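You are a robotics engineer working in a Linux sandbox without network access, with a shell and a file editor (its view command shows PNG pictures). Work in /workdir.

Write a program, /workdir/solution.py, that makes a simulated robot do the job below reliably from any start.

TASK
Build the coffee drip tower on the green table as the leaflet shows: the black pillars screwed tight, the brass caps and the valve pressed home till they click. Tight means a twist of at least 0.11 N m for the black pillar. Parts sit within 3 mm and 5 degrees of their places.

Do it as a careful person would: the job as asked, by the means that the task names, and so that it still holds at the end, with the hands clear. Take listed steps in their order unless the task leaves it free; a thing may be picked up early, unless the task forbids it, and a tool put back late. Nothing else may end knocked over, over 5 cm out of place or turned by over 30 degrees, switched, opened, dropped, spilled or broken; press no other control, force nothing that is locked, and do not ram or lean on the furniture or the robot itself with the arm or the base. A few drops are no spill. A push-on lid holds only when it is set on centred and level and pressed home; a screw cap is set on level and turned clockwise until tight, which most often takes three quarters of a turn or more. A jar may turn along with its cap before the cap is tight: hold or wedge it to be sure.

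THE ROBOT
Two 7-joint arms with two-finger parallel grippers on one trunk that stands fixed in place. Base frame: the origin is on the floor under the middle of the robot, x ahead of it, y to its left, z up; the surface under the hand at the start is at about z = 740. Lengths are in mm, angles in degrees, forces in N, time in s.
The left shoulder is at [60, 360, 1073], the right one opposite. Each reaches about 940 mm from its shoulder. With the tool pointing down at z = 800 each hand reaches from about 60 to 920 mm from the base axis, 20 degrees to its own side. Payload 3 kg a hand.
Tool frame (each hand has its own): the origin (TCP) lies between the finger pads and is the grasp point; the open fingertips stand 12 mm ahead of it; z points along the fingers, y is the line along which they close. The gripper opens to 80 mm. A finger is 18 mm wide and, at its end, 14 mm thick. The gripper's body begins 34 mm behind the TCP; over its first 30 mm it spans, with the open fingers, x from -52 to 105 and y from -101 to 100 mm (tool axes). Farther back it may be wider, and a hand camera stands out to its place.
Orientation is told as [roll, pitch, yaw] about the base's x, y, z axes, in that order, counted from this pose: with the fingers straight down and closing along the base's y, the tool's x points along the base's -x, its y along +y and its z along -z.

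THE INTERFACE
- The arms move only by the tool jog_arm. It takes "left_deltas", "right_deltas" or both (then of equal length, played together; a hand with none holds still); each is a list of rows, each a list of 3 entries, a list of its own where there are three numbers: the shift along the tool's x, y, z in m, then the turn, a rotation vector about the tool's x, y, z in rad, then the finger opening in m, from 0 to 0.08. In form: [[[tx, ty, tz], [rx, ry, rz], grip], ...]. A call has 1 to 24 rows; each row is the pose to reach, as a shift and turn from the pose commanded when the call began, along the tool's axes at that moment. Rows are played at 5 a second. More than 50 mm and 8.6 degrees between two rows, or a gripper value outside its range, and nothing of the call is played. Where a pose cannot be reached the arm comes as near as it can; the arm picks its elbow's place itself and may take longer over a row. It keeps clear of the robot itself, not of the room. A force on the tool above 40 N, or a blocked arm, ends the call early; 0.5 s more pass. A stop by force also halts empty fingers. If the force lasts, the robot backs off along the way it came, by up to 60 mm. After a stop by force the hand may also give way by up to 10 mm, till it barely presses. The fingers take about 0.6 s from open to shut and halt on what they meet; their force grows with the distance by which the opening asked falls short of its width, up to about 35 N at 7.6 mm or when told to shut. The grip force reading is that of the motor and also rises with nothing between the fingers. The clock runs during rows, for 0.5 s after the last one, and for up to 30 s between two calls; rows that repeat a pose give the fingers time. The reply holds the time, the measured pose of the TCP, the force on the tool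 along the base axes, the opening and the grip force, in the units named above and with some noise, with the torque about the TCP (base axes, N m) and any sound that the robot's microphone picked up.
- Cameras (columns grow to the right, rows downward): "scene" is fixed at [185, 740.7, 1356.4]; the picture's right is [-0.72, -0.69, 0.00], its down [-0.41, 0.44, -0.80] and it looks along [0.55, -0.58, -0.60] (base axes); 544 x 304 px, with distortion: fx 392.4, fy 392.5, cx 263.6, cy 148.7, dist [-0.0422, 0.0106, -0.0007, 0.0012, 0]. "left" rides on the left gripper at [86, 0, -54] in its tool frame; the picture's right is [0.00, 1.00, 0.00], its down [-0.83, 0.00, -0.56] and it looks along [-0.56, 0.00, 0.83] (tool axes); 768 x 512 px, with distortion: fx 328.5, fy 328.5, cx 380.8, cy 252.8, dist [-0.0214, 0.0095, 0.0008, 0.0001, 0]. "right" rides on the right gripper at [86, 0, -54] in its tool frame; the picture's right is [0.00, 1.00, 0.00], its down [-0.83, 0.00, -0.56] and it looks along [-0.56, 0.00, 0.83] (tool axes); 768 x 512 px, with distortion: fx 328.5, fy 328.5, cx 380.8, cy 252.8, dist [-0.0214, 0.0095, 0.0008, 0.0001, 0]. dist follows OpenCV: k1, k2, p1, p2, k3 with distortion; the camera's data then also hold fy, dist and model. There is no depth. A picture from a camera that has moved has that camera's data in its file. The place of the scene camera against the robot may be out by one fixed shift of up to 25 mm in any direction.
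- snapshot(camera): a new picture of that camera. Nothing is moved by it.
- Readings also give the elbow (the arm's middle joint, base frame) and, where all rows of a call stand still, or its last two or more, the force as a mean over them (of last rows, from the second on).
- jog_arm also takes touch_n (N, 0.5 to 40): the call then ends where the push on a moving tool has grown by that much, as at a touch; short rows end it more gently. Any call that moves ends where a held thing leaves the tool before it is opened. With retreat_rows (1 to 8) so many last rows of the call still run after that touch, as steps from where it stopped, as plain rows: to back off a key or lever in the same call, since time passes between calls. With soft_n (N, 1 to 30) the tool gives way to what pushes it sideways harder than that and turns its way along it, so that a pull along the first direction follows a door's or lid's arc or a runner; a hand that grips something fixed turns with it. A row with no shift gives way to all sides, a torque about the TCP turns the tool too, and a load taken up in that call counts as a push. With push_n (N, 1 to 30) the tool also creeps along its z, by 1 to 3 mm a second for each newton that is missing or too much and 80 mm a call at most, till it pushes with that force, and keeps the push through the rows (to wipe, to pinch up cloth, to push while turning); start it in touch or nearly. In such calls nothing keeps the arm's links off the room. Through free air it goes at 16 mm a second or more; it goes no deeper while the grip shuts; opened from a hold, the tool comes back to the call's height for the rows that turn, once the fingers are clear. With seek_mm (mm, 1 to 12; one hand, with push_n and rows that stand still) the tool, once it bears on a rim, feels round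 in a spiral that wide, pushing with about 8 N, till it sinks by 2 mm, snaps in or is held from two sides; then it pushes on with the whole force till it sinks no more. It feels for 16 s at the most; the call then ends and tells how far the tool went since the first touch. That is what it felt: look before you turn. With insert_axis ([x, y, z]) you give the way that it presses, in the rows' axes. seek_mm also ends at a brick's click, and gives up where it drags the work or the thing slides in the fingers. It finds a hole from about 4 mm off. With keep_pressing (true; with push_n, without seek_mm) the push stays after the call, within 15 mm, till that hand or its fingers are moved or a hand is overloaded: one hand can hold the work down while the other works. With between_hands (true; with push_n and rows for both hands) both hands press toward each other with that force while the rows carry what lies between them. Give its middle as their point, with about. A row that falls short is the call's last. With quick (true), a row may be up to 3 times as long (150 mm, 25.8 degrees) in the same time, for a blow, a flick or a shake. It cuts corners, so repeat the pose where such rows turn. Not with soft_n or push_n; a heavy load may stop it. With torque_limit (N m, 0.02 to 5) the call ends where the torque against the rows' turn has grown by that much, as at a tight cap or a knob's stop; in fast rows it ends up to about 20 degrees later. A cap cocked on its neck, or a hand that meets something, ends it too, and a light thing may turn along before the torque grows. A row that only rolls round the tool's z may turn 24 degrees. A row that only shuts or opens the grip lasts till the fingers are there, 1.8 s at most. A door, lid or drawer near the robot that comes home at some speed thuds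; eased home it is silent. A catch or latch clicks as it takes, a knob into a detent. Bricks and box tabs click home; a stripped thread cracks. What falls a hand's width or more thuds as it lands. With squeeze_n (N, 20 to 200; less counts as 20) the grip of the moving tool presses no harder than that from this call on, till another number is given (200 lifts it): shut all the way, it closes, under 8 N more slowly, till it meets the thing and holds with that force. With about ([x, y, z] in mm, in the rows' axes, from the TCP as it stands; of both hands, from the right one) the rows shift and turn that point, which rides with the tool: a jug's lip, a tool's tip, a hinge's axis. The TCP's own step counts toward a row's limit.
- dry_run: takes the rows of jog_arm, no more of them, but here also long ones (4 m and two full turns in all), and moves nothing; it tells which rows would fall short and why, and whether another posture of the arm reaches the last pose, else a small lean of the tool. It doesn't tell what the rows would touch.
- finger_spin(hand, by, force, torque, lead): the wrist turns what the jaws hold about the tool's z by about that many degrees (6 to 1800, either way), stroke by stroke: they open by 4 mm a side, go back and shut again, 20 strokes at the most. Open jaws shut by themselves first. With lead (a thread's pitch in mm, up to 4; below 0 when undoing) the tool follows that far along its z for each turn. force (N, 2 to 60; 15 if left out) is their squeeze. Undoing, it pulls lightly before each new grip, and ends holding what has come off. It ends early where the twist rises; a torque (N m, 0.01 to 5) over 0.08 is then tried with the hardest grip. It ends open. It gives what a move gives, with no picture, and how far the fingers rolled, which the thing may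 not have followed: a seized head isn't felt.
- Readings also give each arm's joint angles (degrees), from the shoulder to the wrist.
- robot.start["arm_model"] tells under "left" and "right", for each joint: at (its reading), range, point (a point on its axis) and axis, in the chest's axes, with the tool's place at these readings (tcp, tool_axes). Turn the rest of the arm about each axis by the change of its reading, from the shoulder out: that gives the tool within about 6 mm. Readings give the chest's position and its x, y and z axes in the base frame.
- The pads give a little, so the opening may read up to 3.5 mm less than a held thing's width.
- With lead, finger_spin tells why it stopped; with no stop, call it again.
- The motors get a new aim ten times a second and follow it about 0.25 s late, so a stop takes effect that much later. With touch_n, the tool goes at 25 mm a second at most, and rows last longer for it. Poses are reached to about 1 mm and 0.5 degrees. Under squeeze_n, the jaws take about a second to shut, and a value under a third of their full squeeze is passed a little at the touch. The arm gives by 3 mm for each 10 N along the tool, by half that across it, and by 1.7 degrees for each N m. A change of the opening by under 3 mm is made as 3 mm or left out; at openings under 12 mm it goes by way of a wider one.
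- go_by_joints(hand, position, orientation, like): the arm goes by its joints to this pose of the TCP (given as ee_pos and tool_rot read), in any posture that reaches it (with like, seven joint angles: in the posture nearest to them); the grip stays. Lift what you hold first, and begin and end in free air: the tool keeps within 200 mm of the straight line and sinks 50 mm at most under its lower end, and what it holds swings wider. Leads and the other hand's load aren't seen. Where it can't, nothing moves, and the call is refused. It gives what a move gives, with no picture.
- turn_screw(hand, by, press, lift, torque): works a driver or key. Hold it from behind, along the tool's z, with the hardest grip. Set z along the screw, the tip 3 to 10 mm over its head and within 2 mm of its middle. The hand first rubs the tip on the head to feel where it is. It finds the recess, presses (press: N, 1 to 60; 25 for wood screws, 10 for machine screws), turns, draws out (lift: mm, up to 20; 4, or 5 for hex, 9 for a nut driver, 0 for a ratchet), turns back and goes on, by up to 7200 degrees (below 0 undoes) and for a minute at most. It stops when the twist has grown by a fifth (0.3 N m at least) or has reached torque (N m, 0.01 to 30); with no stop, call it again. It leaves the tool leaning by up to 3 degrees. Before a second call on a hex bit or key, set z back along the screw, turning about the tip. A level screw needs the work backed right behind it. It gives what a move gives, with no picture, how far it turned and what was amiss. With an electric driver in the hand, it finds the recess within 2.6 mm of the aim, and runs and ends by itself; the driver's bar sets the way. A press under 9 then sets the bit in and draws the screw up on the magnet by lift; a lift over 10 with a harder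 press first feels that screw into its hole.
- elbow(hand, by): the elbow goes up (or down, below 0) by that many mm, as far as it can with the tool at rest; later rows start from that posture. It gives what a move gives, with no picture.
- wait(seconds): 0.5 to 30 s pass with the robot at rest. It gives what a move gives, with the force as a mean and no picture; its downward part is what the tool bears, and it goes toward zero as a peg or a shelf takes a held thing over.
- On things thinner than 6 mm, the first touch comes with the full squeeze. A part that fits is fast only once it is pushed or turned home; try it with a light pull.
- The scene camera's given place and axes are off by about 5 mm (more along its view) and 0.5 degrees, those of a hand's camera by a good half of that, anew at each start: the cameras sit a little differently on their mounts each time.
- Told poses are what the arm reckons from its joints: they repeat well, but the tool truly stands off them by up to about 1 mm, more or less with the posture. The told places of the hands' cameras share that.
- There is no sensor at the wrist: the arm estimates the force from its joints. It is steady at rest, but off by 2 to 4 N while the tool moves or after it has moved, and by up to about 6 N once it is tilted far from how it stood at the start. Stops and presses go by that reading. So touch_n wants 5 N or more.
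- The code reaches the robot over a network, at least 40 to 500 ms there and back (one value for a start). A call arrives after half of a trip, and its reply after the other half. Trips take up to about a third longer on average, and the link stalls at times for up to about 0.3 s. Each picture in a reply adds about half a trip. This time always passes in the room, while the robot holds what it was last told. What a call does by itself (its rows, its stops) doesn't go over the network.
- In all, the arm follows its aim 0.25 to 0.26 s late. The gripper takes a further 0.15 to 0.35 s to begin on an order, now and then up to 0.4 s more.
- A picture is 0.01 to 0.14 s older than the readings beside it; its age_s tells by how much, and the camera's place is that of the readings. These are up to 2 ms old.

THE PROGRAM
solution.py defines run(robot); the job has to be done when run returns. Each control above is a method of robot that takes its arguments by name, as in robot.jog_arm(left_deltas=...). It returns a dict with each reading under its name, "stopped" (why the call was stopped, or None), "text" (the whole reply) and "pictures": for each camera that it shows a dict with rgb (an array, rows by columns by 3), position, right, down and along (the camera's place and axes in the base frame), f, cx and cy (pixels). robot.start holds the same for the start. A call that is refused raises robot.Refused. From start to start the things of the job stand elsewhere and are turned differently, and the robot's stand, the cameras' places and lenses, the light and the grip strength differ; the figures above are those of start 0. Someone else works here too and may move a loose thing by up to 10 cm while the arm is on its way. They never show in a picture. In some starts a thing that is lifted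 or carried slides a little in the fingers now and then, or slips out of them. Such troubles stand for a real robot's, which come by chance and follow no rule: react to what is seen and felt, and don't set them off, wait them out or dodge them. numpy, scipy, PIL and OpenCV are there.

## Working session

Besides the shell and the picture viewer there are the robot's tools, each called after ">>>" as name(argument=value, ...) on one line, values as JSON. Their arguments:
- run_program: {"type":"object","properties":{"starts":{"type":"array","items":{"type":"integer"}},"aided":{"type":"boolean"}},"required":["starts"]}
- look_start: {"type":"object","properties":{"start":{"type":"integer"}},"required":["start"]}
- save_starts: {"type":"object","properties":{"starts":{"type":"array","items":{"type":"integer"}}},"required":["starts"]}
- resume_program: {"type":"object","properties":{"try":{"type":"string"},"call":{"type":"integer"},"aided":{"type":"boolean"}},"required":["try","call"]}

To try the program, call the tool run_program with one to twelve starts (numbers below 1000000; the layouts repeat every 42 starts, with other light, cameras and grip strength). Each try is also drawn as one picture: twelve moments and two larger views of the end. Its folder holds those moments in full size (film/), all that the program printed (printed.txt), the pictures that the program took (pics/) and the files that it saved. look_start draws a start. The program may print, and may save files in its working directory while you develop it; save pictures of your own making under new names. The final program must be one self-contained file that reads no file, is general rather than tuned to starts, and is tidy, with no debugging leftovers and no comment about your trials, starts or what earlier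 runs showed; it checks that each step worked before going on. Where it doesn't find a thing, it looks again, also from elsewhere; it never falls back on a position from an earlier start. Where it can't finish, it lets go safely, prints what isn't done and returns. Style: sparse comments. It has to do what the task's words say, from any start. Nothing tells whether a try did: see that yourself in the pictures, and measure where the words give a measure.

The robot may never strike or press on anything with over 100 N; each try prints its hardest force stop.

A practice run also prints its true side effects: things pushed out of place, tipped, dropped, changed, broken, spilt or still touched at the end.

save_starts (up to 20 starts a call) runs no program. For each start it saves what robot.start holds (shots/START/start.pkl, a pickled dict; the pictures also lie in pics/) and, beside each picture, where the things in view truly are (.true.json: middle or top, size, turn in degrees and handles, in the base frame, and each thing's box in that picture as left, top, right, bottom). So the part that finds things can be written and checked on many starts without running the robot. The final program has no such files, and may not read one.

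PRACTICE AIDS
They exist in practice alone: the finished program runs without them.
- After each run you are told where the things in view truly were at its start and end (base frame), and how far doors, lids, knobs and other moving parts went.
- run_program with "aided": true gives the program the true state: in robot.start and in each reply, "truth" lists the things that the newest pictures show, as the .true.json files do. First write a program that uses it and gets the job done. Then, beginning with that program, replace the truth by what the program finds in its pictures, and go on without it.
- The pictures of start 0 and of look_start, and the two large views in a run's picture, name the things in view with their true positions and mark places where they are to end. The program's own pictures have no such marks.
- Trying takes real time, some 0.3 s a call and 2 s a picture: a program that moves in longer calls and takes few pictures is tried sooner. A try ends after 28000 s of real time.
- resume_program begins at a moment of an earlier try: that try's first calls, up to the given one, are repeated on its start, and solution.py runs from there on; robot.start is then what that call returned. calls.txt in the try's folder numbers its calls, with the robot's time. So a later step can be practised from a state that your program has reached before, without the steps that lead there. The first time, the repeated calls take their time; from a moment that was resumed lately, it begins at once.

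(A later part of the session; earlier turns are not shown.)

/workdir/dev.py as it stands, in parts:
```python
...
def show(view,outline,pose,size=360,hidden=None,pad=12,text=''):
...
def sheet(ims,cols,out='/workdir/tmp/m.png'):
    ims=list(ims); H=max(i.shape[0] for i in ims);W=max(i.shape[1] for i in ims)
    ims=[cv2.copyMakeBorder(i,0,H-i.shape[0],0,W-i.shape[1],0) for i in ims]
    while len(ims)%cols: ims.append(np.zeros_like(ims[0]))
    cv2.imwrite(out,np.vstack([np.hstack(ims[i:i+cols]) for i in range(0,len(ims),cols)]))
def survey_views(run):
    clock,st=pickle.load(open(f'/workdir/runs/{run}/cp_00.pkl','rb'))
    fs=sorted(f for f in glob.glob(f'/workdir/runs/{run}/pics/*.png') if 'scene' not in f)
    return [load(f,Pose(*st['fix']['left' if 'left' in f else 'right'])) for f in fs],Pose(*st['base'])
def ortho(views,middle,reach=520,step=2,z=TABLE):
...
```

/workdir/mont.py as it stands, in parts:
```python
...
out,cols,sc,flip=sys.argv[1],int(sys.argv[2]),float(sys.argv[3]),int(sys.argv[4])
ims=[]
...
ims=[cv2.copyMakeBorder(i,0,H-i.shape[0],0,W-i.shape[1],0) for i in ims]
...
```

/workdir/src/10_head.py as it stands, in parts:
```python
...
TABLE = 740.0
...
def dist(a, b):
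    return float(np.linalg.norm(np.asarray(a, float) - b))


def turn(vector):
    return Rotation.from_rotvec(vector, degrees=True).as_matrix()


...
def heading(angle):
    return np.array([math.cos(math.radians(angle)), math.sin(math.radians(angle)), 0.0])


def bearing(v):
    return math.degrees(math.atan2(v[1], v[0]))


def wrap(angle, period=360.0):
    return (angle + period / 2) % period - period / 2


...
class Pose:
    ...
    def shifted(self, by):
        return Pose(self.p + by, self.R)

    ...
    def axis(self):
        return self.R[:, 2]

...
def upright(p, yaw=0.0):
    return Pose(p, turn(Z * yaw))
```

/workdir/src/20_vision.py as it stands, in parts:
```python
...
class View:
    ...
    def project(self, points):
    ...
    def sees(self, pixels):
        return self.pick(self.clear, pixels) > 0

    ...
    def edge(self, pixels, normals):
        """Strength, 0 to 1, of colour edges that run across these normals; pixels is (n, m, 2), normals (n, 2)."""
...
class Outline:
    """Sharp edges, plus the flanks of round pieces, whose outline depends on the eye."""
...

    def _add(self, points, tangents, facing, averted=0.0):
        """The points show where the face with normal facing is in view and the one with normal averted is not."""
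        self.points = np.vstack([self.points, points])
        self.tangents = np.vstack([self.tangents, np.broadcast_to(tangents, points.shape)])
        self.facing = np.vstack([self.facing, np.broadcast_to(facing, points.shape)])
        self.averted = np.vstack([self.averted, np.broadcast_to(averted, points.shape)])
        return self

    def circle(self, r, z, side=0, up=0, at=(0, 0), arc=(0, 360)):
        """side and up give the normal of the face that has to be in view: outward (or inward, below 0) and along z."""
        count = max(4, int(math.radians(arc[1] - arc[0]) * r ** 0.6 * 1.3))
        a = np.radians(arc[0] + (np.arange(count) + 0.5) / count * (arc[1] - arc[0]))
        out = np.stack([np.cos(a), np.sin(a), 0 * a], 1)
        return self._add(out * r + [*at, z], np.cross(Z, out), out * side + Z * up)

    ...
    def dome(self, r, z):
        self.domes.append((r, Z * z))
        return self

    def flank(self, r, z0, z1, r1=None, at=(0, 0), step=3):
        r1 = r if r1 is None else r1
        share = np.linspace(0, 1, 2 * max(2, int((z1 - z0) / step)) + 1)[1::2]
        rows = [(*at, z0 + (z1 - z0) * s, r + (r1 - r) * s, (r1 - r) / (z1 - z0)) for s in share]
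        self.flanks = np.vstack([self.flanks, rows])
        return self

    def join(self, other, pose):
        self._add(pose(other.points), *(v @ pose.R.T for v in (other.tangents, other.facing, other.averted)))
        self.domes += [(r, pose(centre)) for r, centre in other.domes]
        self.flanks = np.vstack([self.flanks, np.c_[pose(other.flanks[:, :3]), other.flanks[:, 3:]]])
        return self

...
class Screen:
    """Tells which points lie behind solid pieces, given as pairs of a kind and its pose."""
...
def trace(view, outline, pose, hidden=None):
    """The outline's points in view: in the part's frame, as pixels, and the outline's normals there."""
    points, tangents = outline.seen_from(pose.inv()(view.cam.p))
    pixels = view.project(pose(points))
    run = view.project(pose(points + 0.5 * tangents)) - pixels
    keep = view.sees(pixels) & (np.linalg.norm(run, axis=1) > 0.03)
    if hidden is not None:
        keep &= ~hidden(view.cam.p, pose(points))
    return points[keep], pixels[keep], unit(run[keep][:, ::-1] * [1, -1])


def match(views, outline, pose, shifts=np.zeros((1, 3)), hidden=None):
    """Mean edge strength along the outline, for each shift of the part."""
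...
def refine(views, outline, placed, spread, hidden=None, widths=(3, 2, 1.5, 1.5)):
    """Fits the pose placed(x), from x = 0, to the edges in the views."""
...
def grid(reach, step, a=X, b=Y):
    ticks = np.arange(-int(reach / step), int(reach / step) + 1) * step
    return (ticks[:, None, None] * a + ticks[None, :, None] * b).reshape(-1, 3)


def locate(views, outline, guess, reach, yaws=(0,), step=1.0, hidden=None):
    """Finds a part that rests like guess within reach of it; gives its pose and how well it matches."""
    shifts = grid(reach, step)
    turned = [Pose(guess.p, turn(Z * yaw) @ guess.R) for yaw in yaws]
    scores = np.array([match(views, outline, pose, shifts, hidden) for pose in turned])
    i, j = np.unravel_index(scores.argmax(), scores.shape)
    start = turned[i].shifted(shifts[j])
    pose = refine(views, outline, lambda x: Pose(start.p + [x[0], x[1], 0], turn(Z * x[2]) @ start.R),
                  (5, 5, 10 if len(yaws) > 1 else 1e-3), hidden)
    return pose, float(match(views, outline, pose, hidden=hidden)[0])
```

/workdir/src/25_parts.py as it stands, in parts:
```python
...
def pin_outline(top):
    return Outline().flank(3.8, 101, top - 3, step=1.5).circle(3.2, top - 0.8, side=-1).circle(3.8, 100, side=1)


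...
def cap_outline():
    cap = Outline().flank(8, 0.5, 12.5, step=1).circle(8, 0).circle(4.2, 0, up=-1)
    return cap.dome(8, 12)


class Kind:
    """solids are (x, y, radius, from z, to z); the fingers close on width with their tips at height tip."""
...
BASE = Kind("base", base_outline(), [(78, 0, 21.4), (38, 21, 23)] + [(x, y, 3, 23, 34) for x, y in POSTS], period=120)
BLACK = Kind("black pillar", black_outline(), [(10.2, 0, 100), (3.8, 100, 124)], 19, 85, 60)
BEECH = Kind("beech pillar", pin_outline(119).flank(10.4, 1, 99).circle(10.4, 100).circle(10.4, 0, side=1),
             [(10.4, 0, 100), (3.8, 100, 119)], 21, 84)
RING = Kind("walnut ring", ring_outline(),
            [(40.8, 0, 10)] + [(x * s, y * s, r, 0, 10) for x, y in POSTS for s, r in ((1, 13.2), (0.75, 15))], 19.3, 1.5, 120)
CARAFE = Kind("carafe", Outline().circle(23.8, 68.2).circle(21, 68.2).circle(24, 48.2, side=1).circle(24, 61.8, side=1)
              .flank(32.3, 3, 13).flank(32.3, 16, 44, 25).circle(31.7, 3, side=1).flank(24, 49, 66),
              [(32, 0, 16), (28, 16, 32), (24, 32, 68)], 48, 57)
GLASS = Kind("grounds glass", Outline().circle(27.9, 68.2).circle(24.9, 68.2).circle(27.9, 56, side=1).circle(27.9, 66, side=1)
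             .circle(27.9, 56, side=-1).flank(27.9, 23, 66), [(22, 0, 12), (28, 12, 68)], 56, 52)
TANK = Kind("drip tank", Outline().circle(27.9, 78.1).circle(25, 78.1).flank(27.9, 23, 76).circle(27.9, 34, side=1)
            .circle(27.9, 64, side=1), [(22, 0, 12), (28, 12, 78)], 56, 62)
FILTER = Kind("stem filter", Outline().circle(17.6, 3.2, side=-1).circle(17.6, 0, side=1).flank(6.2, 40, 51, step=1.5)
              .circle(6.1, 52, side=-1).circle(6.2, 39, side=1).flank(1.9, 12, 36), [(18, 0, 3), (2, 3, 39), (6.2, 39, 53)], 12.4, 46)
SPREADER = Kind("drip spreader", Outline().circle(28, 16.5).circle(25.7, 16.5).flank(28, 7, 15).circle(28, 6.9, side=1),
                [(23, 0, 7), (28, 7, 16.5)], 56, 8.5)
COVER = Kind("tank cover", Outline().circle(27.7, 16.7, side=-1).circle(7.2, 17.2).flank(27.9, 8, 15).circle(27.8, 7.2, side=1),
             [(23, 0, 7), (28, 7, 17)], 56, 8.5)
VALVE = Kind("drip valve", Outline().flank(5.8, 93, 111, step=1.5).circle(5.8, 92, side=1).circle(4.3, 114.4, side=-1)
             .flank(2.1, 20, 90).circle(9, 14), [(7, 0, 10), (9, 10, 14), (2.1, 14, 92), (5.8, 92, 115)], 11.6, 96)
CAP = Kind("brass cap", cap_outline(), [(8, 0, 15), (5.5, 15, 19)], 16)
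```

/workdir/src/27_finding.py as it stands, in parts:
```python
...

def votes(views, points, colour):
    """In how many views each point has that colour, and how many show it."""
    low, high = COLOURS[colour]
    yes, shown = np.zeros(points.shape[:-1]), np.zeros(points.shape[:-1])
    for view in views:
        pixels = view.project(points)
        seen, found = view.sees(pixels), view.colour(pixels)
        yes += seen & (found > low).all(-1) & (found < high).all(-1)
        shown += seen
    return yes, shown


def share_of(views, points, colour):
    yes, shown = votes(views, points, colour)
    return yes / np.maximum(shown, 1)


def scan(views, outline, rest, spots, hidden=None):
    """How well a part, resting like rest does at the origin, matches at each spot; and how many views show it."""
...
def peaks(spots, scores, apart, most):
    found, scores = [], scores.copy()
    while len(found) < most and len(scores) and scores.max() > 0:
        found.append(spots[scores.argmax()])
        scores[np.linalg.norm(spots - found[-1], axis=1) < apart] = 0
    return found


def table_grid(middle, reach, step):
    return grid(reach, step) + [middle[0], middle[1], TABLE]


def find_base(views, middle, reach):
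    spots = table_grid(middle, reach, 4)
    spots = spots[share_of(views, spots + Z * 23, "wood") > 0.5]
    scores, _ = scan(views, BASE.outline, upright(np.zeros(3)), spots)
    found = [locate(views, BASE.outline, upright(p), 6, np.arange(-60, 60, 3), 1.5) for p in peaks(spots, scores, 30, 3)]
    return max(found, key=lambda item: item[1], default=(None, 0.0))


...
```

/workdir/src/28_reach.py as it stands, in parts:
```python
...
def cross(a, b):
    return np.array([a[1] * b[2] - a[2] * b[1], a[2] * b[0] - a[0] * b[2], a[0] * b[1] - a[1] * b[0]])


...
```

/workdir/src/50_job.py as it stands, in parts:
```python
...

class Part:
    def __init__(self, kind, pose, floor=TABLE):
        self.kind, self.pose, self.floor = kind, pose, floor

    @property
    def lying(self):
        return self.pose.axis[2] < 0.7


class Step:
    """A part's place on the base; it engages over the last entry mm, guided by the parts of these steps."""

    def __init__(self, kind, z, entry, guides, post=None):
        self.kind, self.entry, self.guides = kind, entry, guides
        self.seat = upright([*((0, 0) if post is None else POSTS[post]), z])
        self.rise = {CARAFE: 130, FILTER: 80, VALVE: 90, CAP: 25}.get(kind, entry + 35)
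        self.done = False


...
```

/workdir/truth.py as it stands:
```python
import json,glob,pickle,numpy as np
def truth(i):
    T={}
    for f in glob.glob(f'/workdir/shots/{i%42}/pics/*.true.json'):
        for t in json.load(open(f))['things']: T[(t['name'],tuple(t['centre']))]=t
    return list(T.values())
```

```bash
cd /workdir && python3 - <<'EOF'
s=open('src/20_vision.py').read()
old=s[s.index('def locate('):]
new='''def swivelled(pose, pivot, yaw):
    return upright(pivot, yaw) @ pose.shifted(-pivot)


def locate(views, outline, guess, reach, yaws=(0,), step=1.0, hidden=None):
    """Finds a part that rests like guess within reach of it; gives its pose and how well it matches."""
    shifts, middle = grid(reach, step), guess(Z * outline.middle)
    scores = np.array([match(views, outline, swivelled(guess, middle, yaw), shifts, hidden) for yaw in yaws])
    i, j = np.unravel_index(scores.argmax(), scores.shape)
    pose = refine(views, outline, lambda x: swivelled(guess, middle, yaws[i] + x[2]).shifted(shifts[j] + [x[0], x[1], 0]),
                  (5, 5, 10 if len(yaws) > 1 else 1e-3), hidden)
    return pose, float(match(views, outline, pose, hidden=hidden)[0])


'''
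s=s.replace(old,new)
s=s.replace('''    def _add(self, points''','''    @property
    def middle(self):
        return max([self.points[:, 2].max()] + [centre[2] + r for r, centre in self.domes]) / 2

    def _add(self, points''')
open('src/20_vision.py','w').write(s)

s=open('src/25_parts.py').read()
s=s.replace('''CAP = Kind("brass cap", cap_outline(), [(8, 0, 15), (5.5, 15, 19)], 16)
''','''CAP = Kind("brass cap", cap_outline(), [(8, 0, 15), (5.5, 15, 19)], 16)


class Part:
    def __init__(self, kind, pose, floor=TABLE):
        self.kind, self.pose, self.floor = kind, pose, floor

    @property
    def lying(self):
        return self.pose.axis[2] < 0.7

    @property
    def middle(self):
        return self.pose(Z * self.kind.outline.middle)

''')
open('src/25_parts.py','w').write(s)

s=open('src/50_job.py').read()
a=s.index('class Part:'); b=s.index('class Step:')
s=s[:a]+s[b:]
open('src/50_job.py','w').write(s)

s=open('src/27_finding.py').read()
a=s.index('def find_base(')
new='''class Table:
    """A map of the table top: where it is bare, and where the leaflets' stands hide it up to its far edge."""

    def __init__(self, views, middle):
        cells = table_grid(middle, 640, 4)
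        self.cells = cells.reshape(2 * [math.isqrt(len(cells))] + [3])
        green = votes(views, self.cells, "table")[0] > 0
        _, labels, stats, _ = cv2.connectedComponentsWithStats(cv2.erode(green.astype(np.uint8), np.ones((3, 3))))
        main = cv2.dilate((labels == 1 + stats[1:, cv2.CC_STAT_AREA].argmax()).astype(np.uint8), np.ones((3, 3)))
        corners = cv2.boxPoints(cv2.minAreaRect(cv2.findNonZero(main)))
        top = cv2.fillConvexPoly(np.zeros_like(main), corners.astype(np.int32), 1) > 0
        self.stand = top & (np.cumsum(main[::-1], 0)[::-1] == 0)
        self.top, self.bare = top & ~self.stand, top & green
        self.steel = share_of(views, self.cells + Z * 12, "steel") > 0.3
        self.raised = votes(views, self.cells + Z * 11, "table")[0] == 0
        self.leeway = 4 * cv2.distanceTransform(self.top.astype(np.uint8), cv2.DIST_L2, 3)

    def at(self, layer, points):
        index = np.clip(np.rint((np.asarray(points) - self.cells[0, 0]) / 4).astype(int), 0, len(layer) - 1)
        return layer[index[..., 0], index[..., 1]]

    def spots(self, middle, reach, step):
        spots = table_grid(middle, reach, step)
        return spots[self.at(self.top, spots)]

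    def clutter(self, things):
        """Points on whatever else stands on the table."""
        low = self.top & ~self.bare & self.raised & (self.leeway > 8)
        for kind, pose in things:
            if pose.p[2] < TABLE + 5 or kind is CAP:
                shadow = cv2.convexHull(np.float32((pose(kind.skin) - self.cells[0, 0])[:, 1::-1] / 4))
                shadow = cv2.fillConvexPoly(np.zeros(low.shape, np.uint8), np.rint(shadow).astype(np.int32), 1)
                low &= (cv2.dilate(shadow, np.ones((5, 5))) == 0) | (self.steel & (kind in (CAP, BASE)))
        low = cv2.morphologyEx(low.astype(np.uint8), cv2.MORPH_OPEN, np.ones((3, 3)))
        rows, columns = np.indices(low.shape)
        keep = (low > 0) & ((cv2.erode(low, np.ones((3, 3))) == 0) | ((rows % 3 == 0) & (columns % 3 == 0)))
        near_steel = cv2.dilate((self.steel & (low > 0)).astype(np.uint8), np.ones((7, 7))) > 0
        points = [self.cells[keep] + Z * np.where(near_steel[keep], 12, 24)[:, None]]
        depth = 4 * np.cumsum(self.stand, 0)
        keep = self.stand & (depth[-1] > 40) & (columns % 4 == 0) & ((depth <= 70) | ((rows % 6 == 0) & (depth < 150)))
        return np.vstack(points + [self.cells[keep] + Z * np.minimum(4 * depth[keep], 285)[:, None]])


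def girdle(r, z, count=4):
    return [heading(360 * k / count) * r + Z * z for k in range(count)]


# The colour of each kind, points that show it, and the heights of what it may stand on.
LOOKS = {
    RING: ("wood", girdle(32, 10, 6), (0,)),
    BLACK: ("black", [Z * 65, Z * 40, Z * 15, Z * 90], (12, 0)),
    BEECH: ("beech", [Z * 65, Z * 40, Z * 15, Z * 90], (12, 0)),
    CARAFE: ("amber", girdle(14, 25), (0,)),
    TANK: ("blue", girdle(14, 45), (0,)),
    COVER: ("wood", girdle(18, 16, 6), (0,)),
    FILTER: ("red", [Z * 44, Z * 48], (0,)),
    SPREADER: ("steel", girdle(12, 12), (0,)),
    GLASS: ("glass", girdle(14, 35), (0,)),
    VALVE: ("brass", [Z * 96, Z * 102, Z * 108, Z * 60], (15, 0)),
    CAP: ("brass", girdle(4.5, 10) + [Z * 5, Z * 15], (0, 11)),
}
ANY_WAY_ROUND = {RING: Outline().circle(23.5, 10).circle(40.8, 10), BLACK: pin_outline(124).flank(10.2, 1, 99)}


def resting(kind):
    """How the part rests on a level top, with its middle over the origin."""
    if kind is not CAP:
        return upright(np.zeros(3))
    R = turn(Y * 101)
    return Pose(Z * 8 - R[:, 2] * 10, R)


def likeness(views, kind, pose, hidden=None):
    colour, marks, _ = LOOKS[kind]
    return float(match(views, kind.outline, pose, hidden=hidden)[0] * share_of(views, pose(marks), colour).mean())


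def find_parts(views, kind, spots, most, others):
    """Up to so many parts of this kind at these spots, apart from the others; the likeliest first."""
    colour, marks, floors = LOOKS[kind]
    rest, found = resting(kind), []
    marks = rest(marks)
    for other, pose in others:
        if not (kind is CAP and other in (RING, BASE)):
            room = min(other.radius, 41 if other is RING else 99) + min(kind.radius, 41) - 4
            spots = spots[np.hypot(*(spots - pose(Z * other.outline.middle))[:, :2].T) > room]
    for floor in floors:
        near = spots + Z * floor
        near = near[share_of(views, near + marks[0], colour) > 0.2]
        scores = share_of(views, near[:, None] + marks, colour).mean(1)
        near, scores = near[scores > 0.4], scores[scores > 0.4]
        if kind is not CAP:
            scores *= scan(views, ANY_WAY_ROUND.get(kind, kind.outline), rest, near)[0]
        yaws = np.arange(0, 360, 15) if kind is CAP else np.arange(0, kind.period or 1, 4)
        for p in peaks(near, scores, kind.radius + 4, most + 2):
            pose, _ = locate(views, kind.outline, rest.shifted(p), 4, yaws)
            found.append((likeness(views, kind, pose), Part(kind, pose, p[2])))
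    parts = []
    for score, part in sorted(found, key=lambda item: -item[0]):
        if score > 0.33 and all(dist(part.middle[:2], other.middle[:2]) > 1.5 * kind.radius for other in parts):
            part.score = score
            parts.append(part)
    return parts[:most]


'''
s=s[:a]+new+s[a:]
s=s.replace('''    return max(found, key=lambda item: item[1], default=(None, 0.0))''','''    pose, score = max(found, key=lambda item: item[1], default=(None, 0.0))
    return pose and upright(pose.p, wrap(pose.yaw, 120)), score''')
open('src/27_finding.py','w').write(s)
EOF
cat > tmp/t3.py <<'EOF'
exec(open('/workdir/dev.py').read())
from truth import truth
CNT={BLACK:3,BEECH:3,RING:2,CAP:3}; ims=[]
for s in map(int,sys.argv[2:]):
    V,b=survey_views(f'022_start{s}'); T=truth(s); t=time.time(); tb=Table(V,b.p); things=[(BASE,b)]; out=[]
    spots=tb.spots(b.p,560,2.5)
    for kind in LOOKS:
        n=CNT.get(kind,1); F=find_parts(V,kind,spots,n+1,things); o=[]
        things+=[(p.kind,p.pose) for p in F[:n]]
        for p in F:
            tt=[x for x in T if kind.name.split()[-1] in x['name'] and kind.name.split()[0] in x['name']]
            cs=[np.array(x['centre'][:2])-(14.5*heading(x['yaw']+90)[:2] if kind is RING else 0) for x in tt]
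            es=[dist(p.middle[:2],q) for q in cs]; e=min(es,default=-1)
            txt='%.2f:%s'%(p.score,'%.1f'%e if 0<=e<6 else '(%d,%d)'%tuple(p.middle[:2]-b.p[:2]))
            if kind is CAP: txt+=' f%d'%p.floor+(' dyaw %.0f'%wrap(bearing(p.pose.axis)-tt[np.argmin(es)]['yaw']) if 0<=e<6 else '')
            o.append(txt)
        out.append(kind.name.split()[-1 if kind not in(BLACK,BEECH) else 0]+' '+' '.join(o)+(' MISSING' if len(F)<n else ' EXTRA' if len(F)>n else ''))
    C=tb.clutter(things); print(s,'%.0fs'%(time.time()-t),len(C),' | '.join(out))
    im,g,n=ortho(V,b.p)
    P=lambda p:(int(260-(p[1]-b.p[1])/2),int(260-(p[0]-b.p[0])/2))
    for c in C: cv2.circle(im,P(c),0,(0,255,255) if c[2]<753 else (0,0,255) if c[2]<765 else (255,0,0),-1)
    for k,p in things:
        for c in p(k.skin): cv2.circle(im,P(c),0,(255,0,255),-1)
    ims.append(im)
sheet(ims,5,f'/workdir/tmp/{sys.argv[1]}.png')
EOF
(python3 tmp/t3.py a 10 17 14 35 34 > tmp/a.txt 2>&1 & python3 tmp/t3.py b 37 4 15 24 30 > tmp/b.txt 2>&1; wait; cat tmp/a.txt tmp/b.txt; python3 mont.py tmp/m.png 1 0.75 0 tmp/a.png tmp/b.png)
```

```text
10 25s 1828 ring 0.84:0.8 0.83:0.7 | black 0.83:0.5 0.73:1.0 0.73:0.5 | beech 0.79:0.6 0.79:0.3 0.50:1.2 | carafe 0.67:0.9 | tank 0.61:0.3 | cover 0.83:1.0 | filter 0.55:1.0 | spreader 0.63:0.4 | glass 0.51:1.3 | valve 0.76:(-3,-350) | cap 0.79:0.7 f740 dyaw -0 0.77:0.7 f740 dyaw 2 0.68:(-93,-361) f740 0.45:(164,565) f751 EXTRA
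17 24s 1802 ring 0.83:1.1 0.82:0.9 | black 0.82:0.2 0.70:0.1 0.69:0.1 | beech 0.71:0.2 0.69:0.2 0.66:0.0 | carafe 0.68:0.3 | tank 0.60:0.8 | cover 0.79:0.5 | filter 0.71:0.4 | spreader 0.51:0.4 | glass 0.52:0.8 | valve 0.71:(-28,-343) | cap 0.67:0.7 f740 dyaw -2 0.58:0.5 f740 dyaw -68 0.43:(135,566) f751 0.40:(116,-323) f740 EXTRA
14 25s 1892 ring 0.82:1.4 0.76:3.0 | black 0.74:1.4 0.73:1.1 0.71:1.1 | beech 0.78:1.3 0.68:1.5 0.63:1.3 | carafe 0.72:2.6 | tank 0.58:1.4 | cover 0.54:1.0 | filter 0.70:1.2 | spreader 0.64:1.9 0.34:(28,503) EXTRA | glass 0.53:2.1 | valve 0.71:(-35,-310) | cap 0.76:0.4 f740 dyaw -2 0.74:1.8 f740 dyaw 0 0.71:(-4,-108) f740 0.45:(164,561) f751 EXTRA
35 23s 1784 ring 0.85:0.8 0.77:0.3 | black 0.79:0.8 0.74:0.5 0.71:0.9 | beech 0.79:0.7 0.77:1.2 0.70:0.7 | carafe 0.73:1.4 | tank 0.63:1.1 | cover 0.85:1.1 | filter 0.62:0.7 | spreader 0.62:1.2 0.34:(-31,469) EXTRA | glass 0.54:1.2 | valve 0.74:(-41,-296) | cap 0.77:0.4 f740 dyaw -0 0.76:1.7 f740 dyaw 1 0.68:(-62,-348) f740 0.50:(166,564) f751 EXTRA
34 24s 1857 ring 0.83:0.6 0.82:0.4 | black 0.82:0.4 0.80:0.5 0.79:0.6 | beech 0.77:1.0 0.63:0.9 0.56:0.8 | carafe 0.76:0.8 | tank 0.62:1.3 | cover 0.84:1.0 | filter 0.73:1.2 | spreader 0.63:0.8 | glass 0.51:0.5 | valve 0.72:(16,-347) | cap 0.76:(-23,-216) f740 0.74:1.3 f740 dyaw -1 0.61:0.8 f740 dyaw 2 0.50:(167,566) f751 EXTRA
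37 26s 1699 ring 0.80:1.4 0.63:1.5 | black 0.69:0.6 0.59:0.4 0.59:0.9 | beech 0.70:0.6 0.69:0.5 0.64:0.6 | carafe 0.69:0.7 | tank 0.61:0.6 | cover 0.76:0.5 | filter 0.65:1.0 | spreader 0.55:2.2 | glass 0.54:0.8 | valve 0.58:(-22,-290) | cap 0.69:1.3 f751 dyaw -42 0.67:1.2 f740 dyaw -3 0.66:(-128,-246) f740
4 26s 1881 ring 0.83:0.7 0.79:0.6 | black 0.76:0.8 0.72:1.1 0.67:0.8 | beech 0.74:1.2 0.74:1.0 0.71:0.4 | carafe 0.74:0.2 | tank 0.65:0.5 | cover 0.83:0.3 | filter 0.71:1.8 | spreader 0.64:1.5 0.36:(-60,540) EXTRA | glass 0.55:0.9 | valve 0.67:(-127,-292) | cap 0.78:0.7 f740 dyaw 1 0.77:(112,-128) f740 0.71:1.4 f740 dyaw -1 0.53:(166,567) f751 EXTRA
15 24s 1788 ring 0.76:1.3 0.74:1.0 | black 0.74:1.3 0.66:1.7 0.64:1.4 | beech 0.74:0.9 0.68:1.3 0.58:1.3 | carafe 0.73:1.0 | tank 0.59:0.9 | cover 0.83:1.1 | filter 0.68:0.9 | spreader 0.59:2.0 | glass 0.54:0.5 | valve 0.65:(-91,-313) | cap 0.70:(-119,-83) f740 0.67:1.2 f740 dyaw -2 0.66:1.2 f740 dyaw -40 0.47:(167,564) f751 EXTRA
24 23s 1805 ring 0.83:0.6 0.83:0.6 | black 0.80:0.2 0.76:0.3 0.67:0.4 | beech 0.77:0.2 0.75:0.4 0.64:0.6 | carafe 0.76:1.4 | tank 0.63:1.4 | cover 0.85:1.4 | filter 0.75:1.0 | spreader 0.63:0.2 | glass 0.45:0.8 | valve 0.70:(-32,-318) | cap 0.76:0.7 f740 dyaw 1 0.76:0.3 f740 dyaw 40 0.70:(-44,-386) f740 0.51:(165,565) f751 EXTRA
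30 23s 1706 ring 0.84:0.2 0.79:0.3 | black 0.76:0.3 0.76:0.2 0.71:0.3 | beech 0.75:0.5 0.68:0.4 0.64:0.5 | carafe 0.66:0.8 | tank 0.66:0.8 | cover 0.86:0.0 | filter 0.73:0.4 | spreader 0.37:0.2 | glass 0.54:0.9 | valve 0.70:(-34,-309) | cap 0.74:0.5 f740 dyaw -0 0.73:0.8 f740 dyaw -1 0.47:(166,565) f751 0.38:(110,-285) f740 EXTRA
```

View /workdir/tmp/m.png

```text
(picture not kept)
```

```bash
cd /workdir && cat > tmp/t4.py <<'EOF'
exec(open('/workdir/dev.py').read())
from truth import truth
ims=[]
for s,xy in ((17,None),(37,None),(15,None),(24,None)):
    V,b=survey_views(f'022_start{s}'); T=[t for t in truth(s) if 'cap' in t['name']]
    for t in T:
        c=np.array([*t['centre'][:2],740.])
        F=find_parts(V,CAP,table_grid(c,12,2.5),1,[])
        if not F: continue
        p=F[0]; d=wrap(bearing(p.pose.axis)-t['yaw'])
        if abs(d)>10:
            print(s,t,d)
            vs=sorted([v for v in V if v.sees(v.project(p.middle[None]))[0]],key=lambda v:dist(v.cam.p,c))[:6]
            ims+=[show(v,CAP.outline,p.pose,220,text=f'{s} '+v.name[-9:]) for v in vs]+[np.zeros((220,220,3),np.uint8)]*(6-len(vs))
sheet(ims,6)
EOF
python3 tmp/t4.py
```

```text
17 {'name': 'brass cap', 'centre': [588.0, -443.0, 748.0], 'size': [16.0, 16.0, 20.0], 'yaw': 128.0, 'tilt': 100, 'foot_top_z': [735.0, 760.0]} -67.9274217961167
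37 {'name': 'brass cap', 'centre': [565.0, 149.0, 758.0], 'size': [16.0, 16.0, 20.0], 'yaw': 76.0, 'tilt': 100, 'foot_top_z': [747.0, 769.0], 'box': [275, 164, 295, 185]} -42.43400526713518
15 {'name': 'brass cap', 'centre': [436.0, 9.0, 748.0], 'size': [16.0, 16.0, 20.0], 'yaw': 139.0, 'tilt': 100, 'foot_top_z': [737.0, 759.0]} -40.05125379035326
24 {'name': 'brass cap', 'centre': [574.0, -92.0, 748.0], 'size': [16.0, 16.0, 20.0], 'yaw': -148.0, 'tilt': 100, 'foot_top_z': [737.0, 759.0], 'box': [46, 94, 82, 119]} 39.61878447084263
```

View /workdir/tmp/m.png

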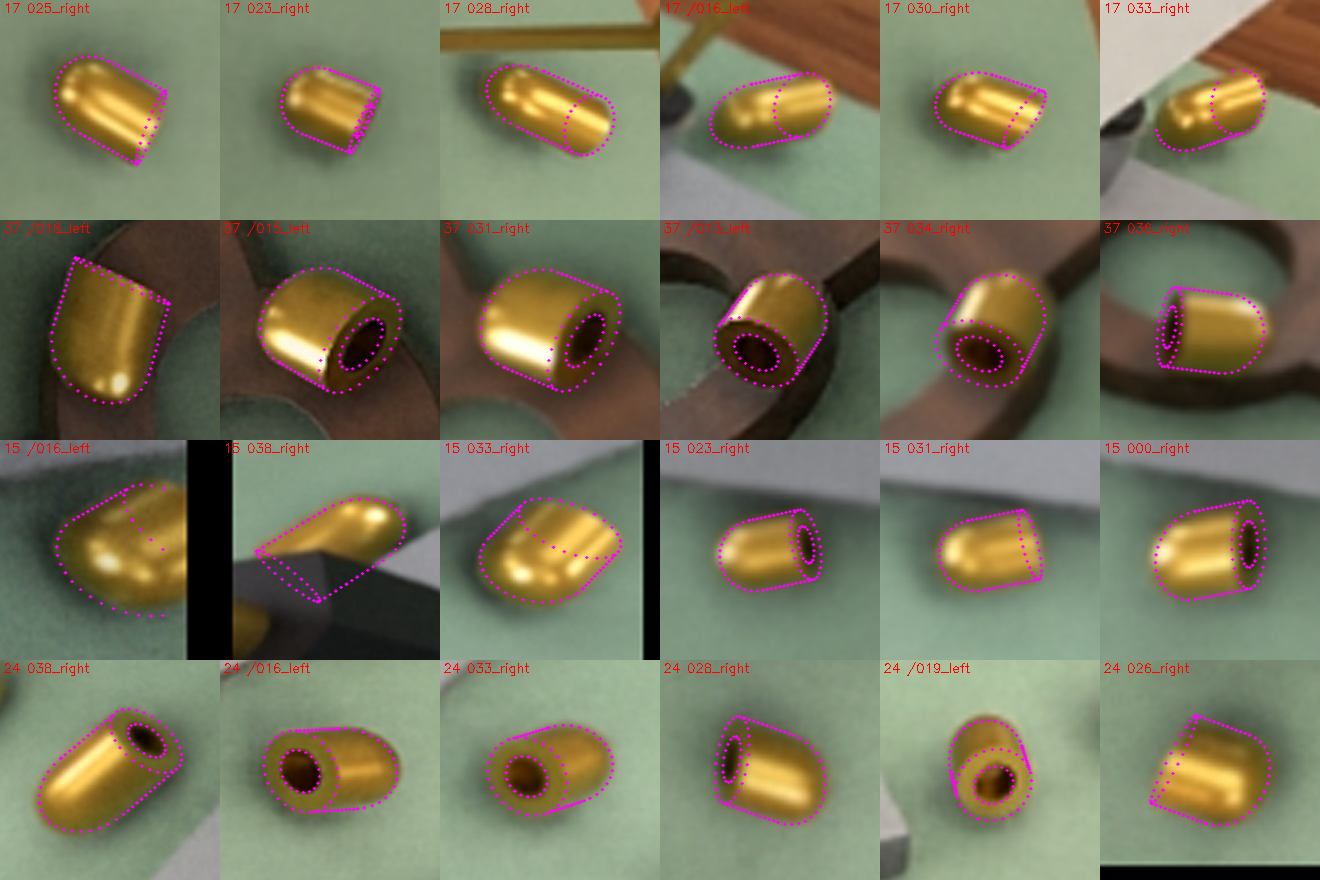

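```bash
cd /workdir && python3 - <<'EOF'
s=open('src/20_vision.py').read()
s=s.replace('''    def circle(self, r, z, side=0, up=0, at=(0, 0), arc=(0, 360)):''','''    def circle(self, r, z, side=0, up=0, at=(0, 0), arc=(0, 360), far=False):''')
s=s.replace('''np.cross(Z, out), out * side + Z * up)''','''np.cross(Z, out), out * side + Z * up, out * far)''')
open('src/20_vision.py','w').write(s)

s=open('src/25_parts.py').read()
s=s.replace('''    cap = Outline().flank(8, 0.5, 12.5, step=1).circle(8, 0).circle(4.2, 0, up=-1)
    return cap.dome(8, 12)''','''    cap = Outline().flank(8, 0.5, 12.5, step=1).dome(8, 12.3)
    return cap.circle(8, 0, side=1).circle(8, 0, up=-1, far=True).circle(4.2, 0, up=-1)''')
open('src/25_parts.py','w').write(s)

s=open('src/27_finding.py').read()
s=s.replace('''def votes(views, points, colour):''','''def votes(views, points, colour, hidden=None):''')
s=s.replace('''        yes += seen & (found > low)''','''        if hidden is not None:
            seen &= ~hidden(view.cam.p, points)
        yes += seen & (found > low)''')
s=s.replace('''def share_of(views, points, colour):
    yes, shown = votes(views, points, colour)''','''def share_of(views, points, colour, hidden=None):
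    yes, shown = votes(views, points, colour, hidden)''')
s=s.replace('''        self.stand = top & (np.cumsum(main[::-1], 0)[::-1] == 0)
''','''        behind = top & (np.cumsum(main[::-1], 0)[::-1] == 0)
        blocks = cv2.connectedComponents(cv2.morphologyEx((top & ~green).astype(np.uint8), cv2.MORPH_OPEN, np.ones((9, 9))))[1]
        self.stand = behind | (np.isin(blocks, blocks[behind]) & (blocks > 0))
''')
a=s.index('def likeness('); b=s.index('def find_base(')
s=s[:a]+'''def screen_round(things, p):
    return Screen([(kind, pose) for kind, pose in things if dist(pose.p[:2], p[:2]) < 190])


def likeness(views, kind, pose, hidden=None):
    """From 0 to 1, how much the views look like such a part at this pose."""
    colour, marks, _ = LOOKS[kind]
    yes, shown = votes(views, pose(marks), colour, hidden)
    score = match(views, kind.outline, pose, hidden=hidden)[0] * yes.sum() / max(shown.sum(), 1)
    if kind is CAP:
        score *= 1 - share_of(views, pose(Z * 10) + np.array(girdle(17, 0, 8)), colour).mean()
    return float(score)


def find_parts(views, kind, spots, most, others):
    """Up to so many parts of this kind at these spots, apart from the others; the likeliest first."""
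    colour, marks, floors = LOOKS[kind]
    rest, found = resting(kind), []
    marks = rest(marks)
    for other, pose in others:
        if not (kind is CAP and other in (RING, BASE)):
            room = (41 if other is RING else other.radius) + min(kind.radius, 41) - 5
            spots = spots[np.hypot(*(spots - pose(Z * other.outline.middle))[:, :2].T) > room]
    for floor in floors:
        near = spots + Z * floor
        near = near[share_of(views, near + marks[0], colour) > 0.15]
        scores = share_of(views, near[:, None] + marks, colour).mean(1)
        near, scores = near[scores > 0.3], scores[scores > 0.3]
        if kind is not CAP:
            scores *= scan(views, ANY_WAY_ROUND.get(kind, kind.outline), rest, near)[0]
        yaws = np.arange(0, 360, 15) if kind is CAP else np.arange(0, kind.period or 1, 4)
        for p in peaks(near, scores, kind.radius + 4, most + (5 if kind is CAP else 2)):
            hidden = screen_round(others, p)
            pose, _ = locate(views, kind.outline, rest.shifted(p), 4, yaws, hidden=hidden)
            found.append((likeness(views, kind, pose, hidden), Part(kind, pose, p[2])))
    parts = []
    for score, part in sorted(found, key=lambda item: -item[0]):
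        if score > 0.35 and all(dist(part.middle[:2], other.middle[:2]) > 1.5 * kind.radius for other in parts):
            part.score = score
            parts.append(part)
    return parts[:most]


'''+s[b:]
open('src/27_finding.py','w').write(s)
EOF
sed -i "s/+(' dyaw.*else '')//" tmp/t3.py
sed -i "s/^    C=tb.clutter(things);/    pickle.dump((b.p,b.R,[(k.name,p.p,p.R) for k,p in things[1:]],tb.__dict__),open(f'tmp\/lay{s}.pkl','wb')); C=tb.clutter(things);/" tmp/t3.py
(python3 tmp/t3.py a 10 17 14 35 34 > tmp/a.txt 2>&1 & python3 tmp/t3.py b 37 4 15 24 30 > tmp/b.txt 2>&1; wait; cat tmp/a.txt tmp/b.txt | sed 's/:[0-9.]*\b//g')
```

```text
10 31s 1741 ring 0.84 0.83 | black 0.83 0.74 0.74 | beech 0.80 0.79 0.68 | carafe 0.67 | tank 0.61 | cover 0.83 | filter 0.60 | spreader 0.63 | glass 0.51 | valve 0.75:(-3,-350) | cap 0.79 f740 0.76:(-93,-361) f740 0.73 f740
17 32s 1788 ring 0.83 0.82 | black 0.82 0.70 0.69 | beech 0.78 0.78 0.77 | carafe 0.67 | tank 0.60 | cover 0.79 | filter 0.71 | spreader 0.64 | glass 0.52 | valve 0.72:(-28,-343) | cap 0.70 f740 0.66 f740 0.49:(116,-323) f740 0.35:(165,566) f751 EXTRA
14 29s 1803 ring 0.82 0.76 | black 0.74 0.73 0.71 | beech 0.78 0.77 0.69 | carafe 0.72 | tank 0.58 | cover 0.71 | filter 0.70 | spreader 0.64 | glass 0.54 | valve 0.71:(-35,-310) | cap 0.77:(-3,-108) f740 0.77 f740 0.74 f740
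35 29s 1784 ring 0.85 0.77 | black 0.79 0.74 0.71 | beech 0.80 0.78 0.77 | carafe 0.73 | tank 0.63 | cover 0.85 | filter 0.73 | spreader 0.62 | glass 0.54 | valve 0.78:(-41,-296) | cap 0.83 f740 0.72 f740 0.69:(-62,-348) f740
34 32s 1787 ring 0.83 0.82 | black 0.82 0.81 0.78 | beech 0.78 0.76 0.69 | carafe 0.76 | tank 0.62 | cover 0.84 | filter 0.73 | spreader 0.63 | glass 0.51 | valve 0.71:(16,-347) | cap 0.82 f740 0.76:(-23,-216) f740 0.62 f740
37 34s 1719 ring 0.80 0.63 | black 0.69 0.59 0.59 | beech 0.71 0.70 0.65 | carafe 0.69 | tank 0.61 | cover 0.76 | filter 0.65 | spreader 0.58 | glass 0.54 | valve 0.58:(-22,-290) | cap 0.70 f751 0.68:(-128,-245) f740 0.66 f740
4 34s 1817 ring 0.83 0.79 | black 0.76 0.72 0.67 | beech 0.74 0.74 0.72 | carafe 0.75 | tank 0.65 | cover 0.83 | filter 0.71 | spreader 0.64 0.36:(-60,540) EXTRA | glass 0.55 | valve 0.72:(-127,-292) | cap 0.79 f740 0.75:(112,-128) f740 0.75 f740
15 29s 1788 ring 0.76 0.74 | black 0.74 0.68 0.65 | beech 0.75 0.70 0.70 | carafe 0.73 | tank 0.59 | cover 0.83 | filter 0.68 | spreader 0.59 | glass 0.54 | valve 0.63:(-91,-313) | cap 0.76:(-119,-83) f740 0.70 f740 0.69 f740
24 30s 1805 ring 0.83 0.83 | black 0.80 0.76 0.67 | beech 0.79 0.78 0.74 | carafe 0.76 | tank 0.63 | cover 0.85 | filter 0.75 | spreader 0.63 | glass 0.45 | valve 0.68:(-32,-318) | cap 0.80 f740 0.78 f740 0.63:(-44,-386) f740
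30 32s 1714 ring 0.83 0.78 | black 0.76 0.76 0.71 | beech 0.77 0.77 0.72 | carafe 0.66 | tank 0.66 | cover 0.86 | filter 0.73 | spreader 0.63 | glass 0.54 | valve 0.72:(-34,-309) | cap 0.80 f740 0.76 f740 0.69:(110,-285) f740
```

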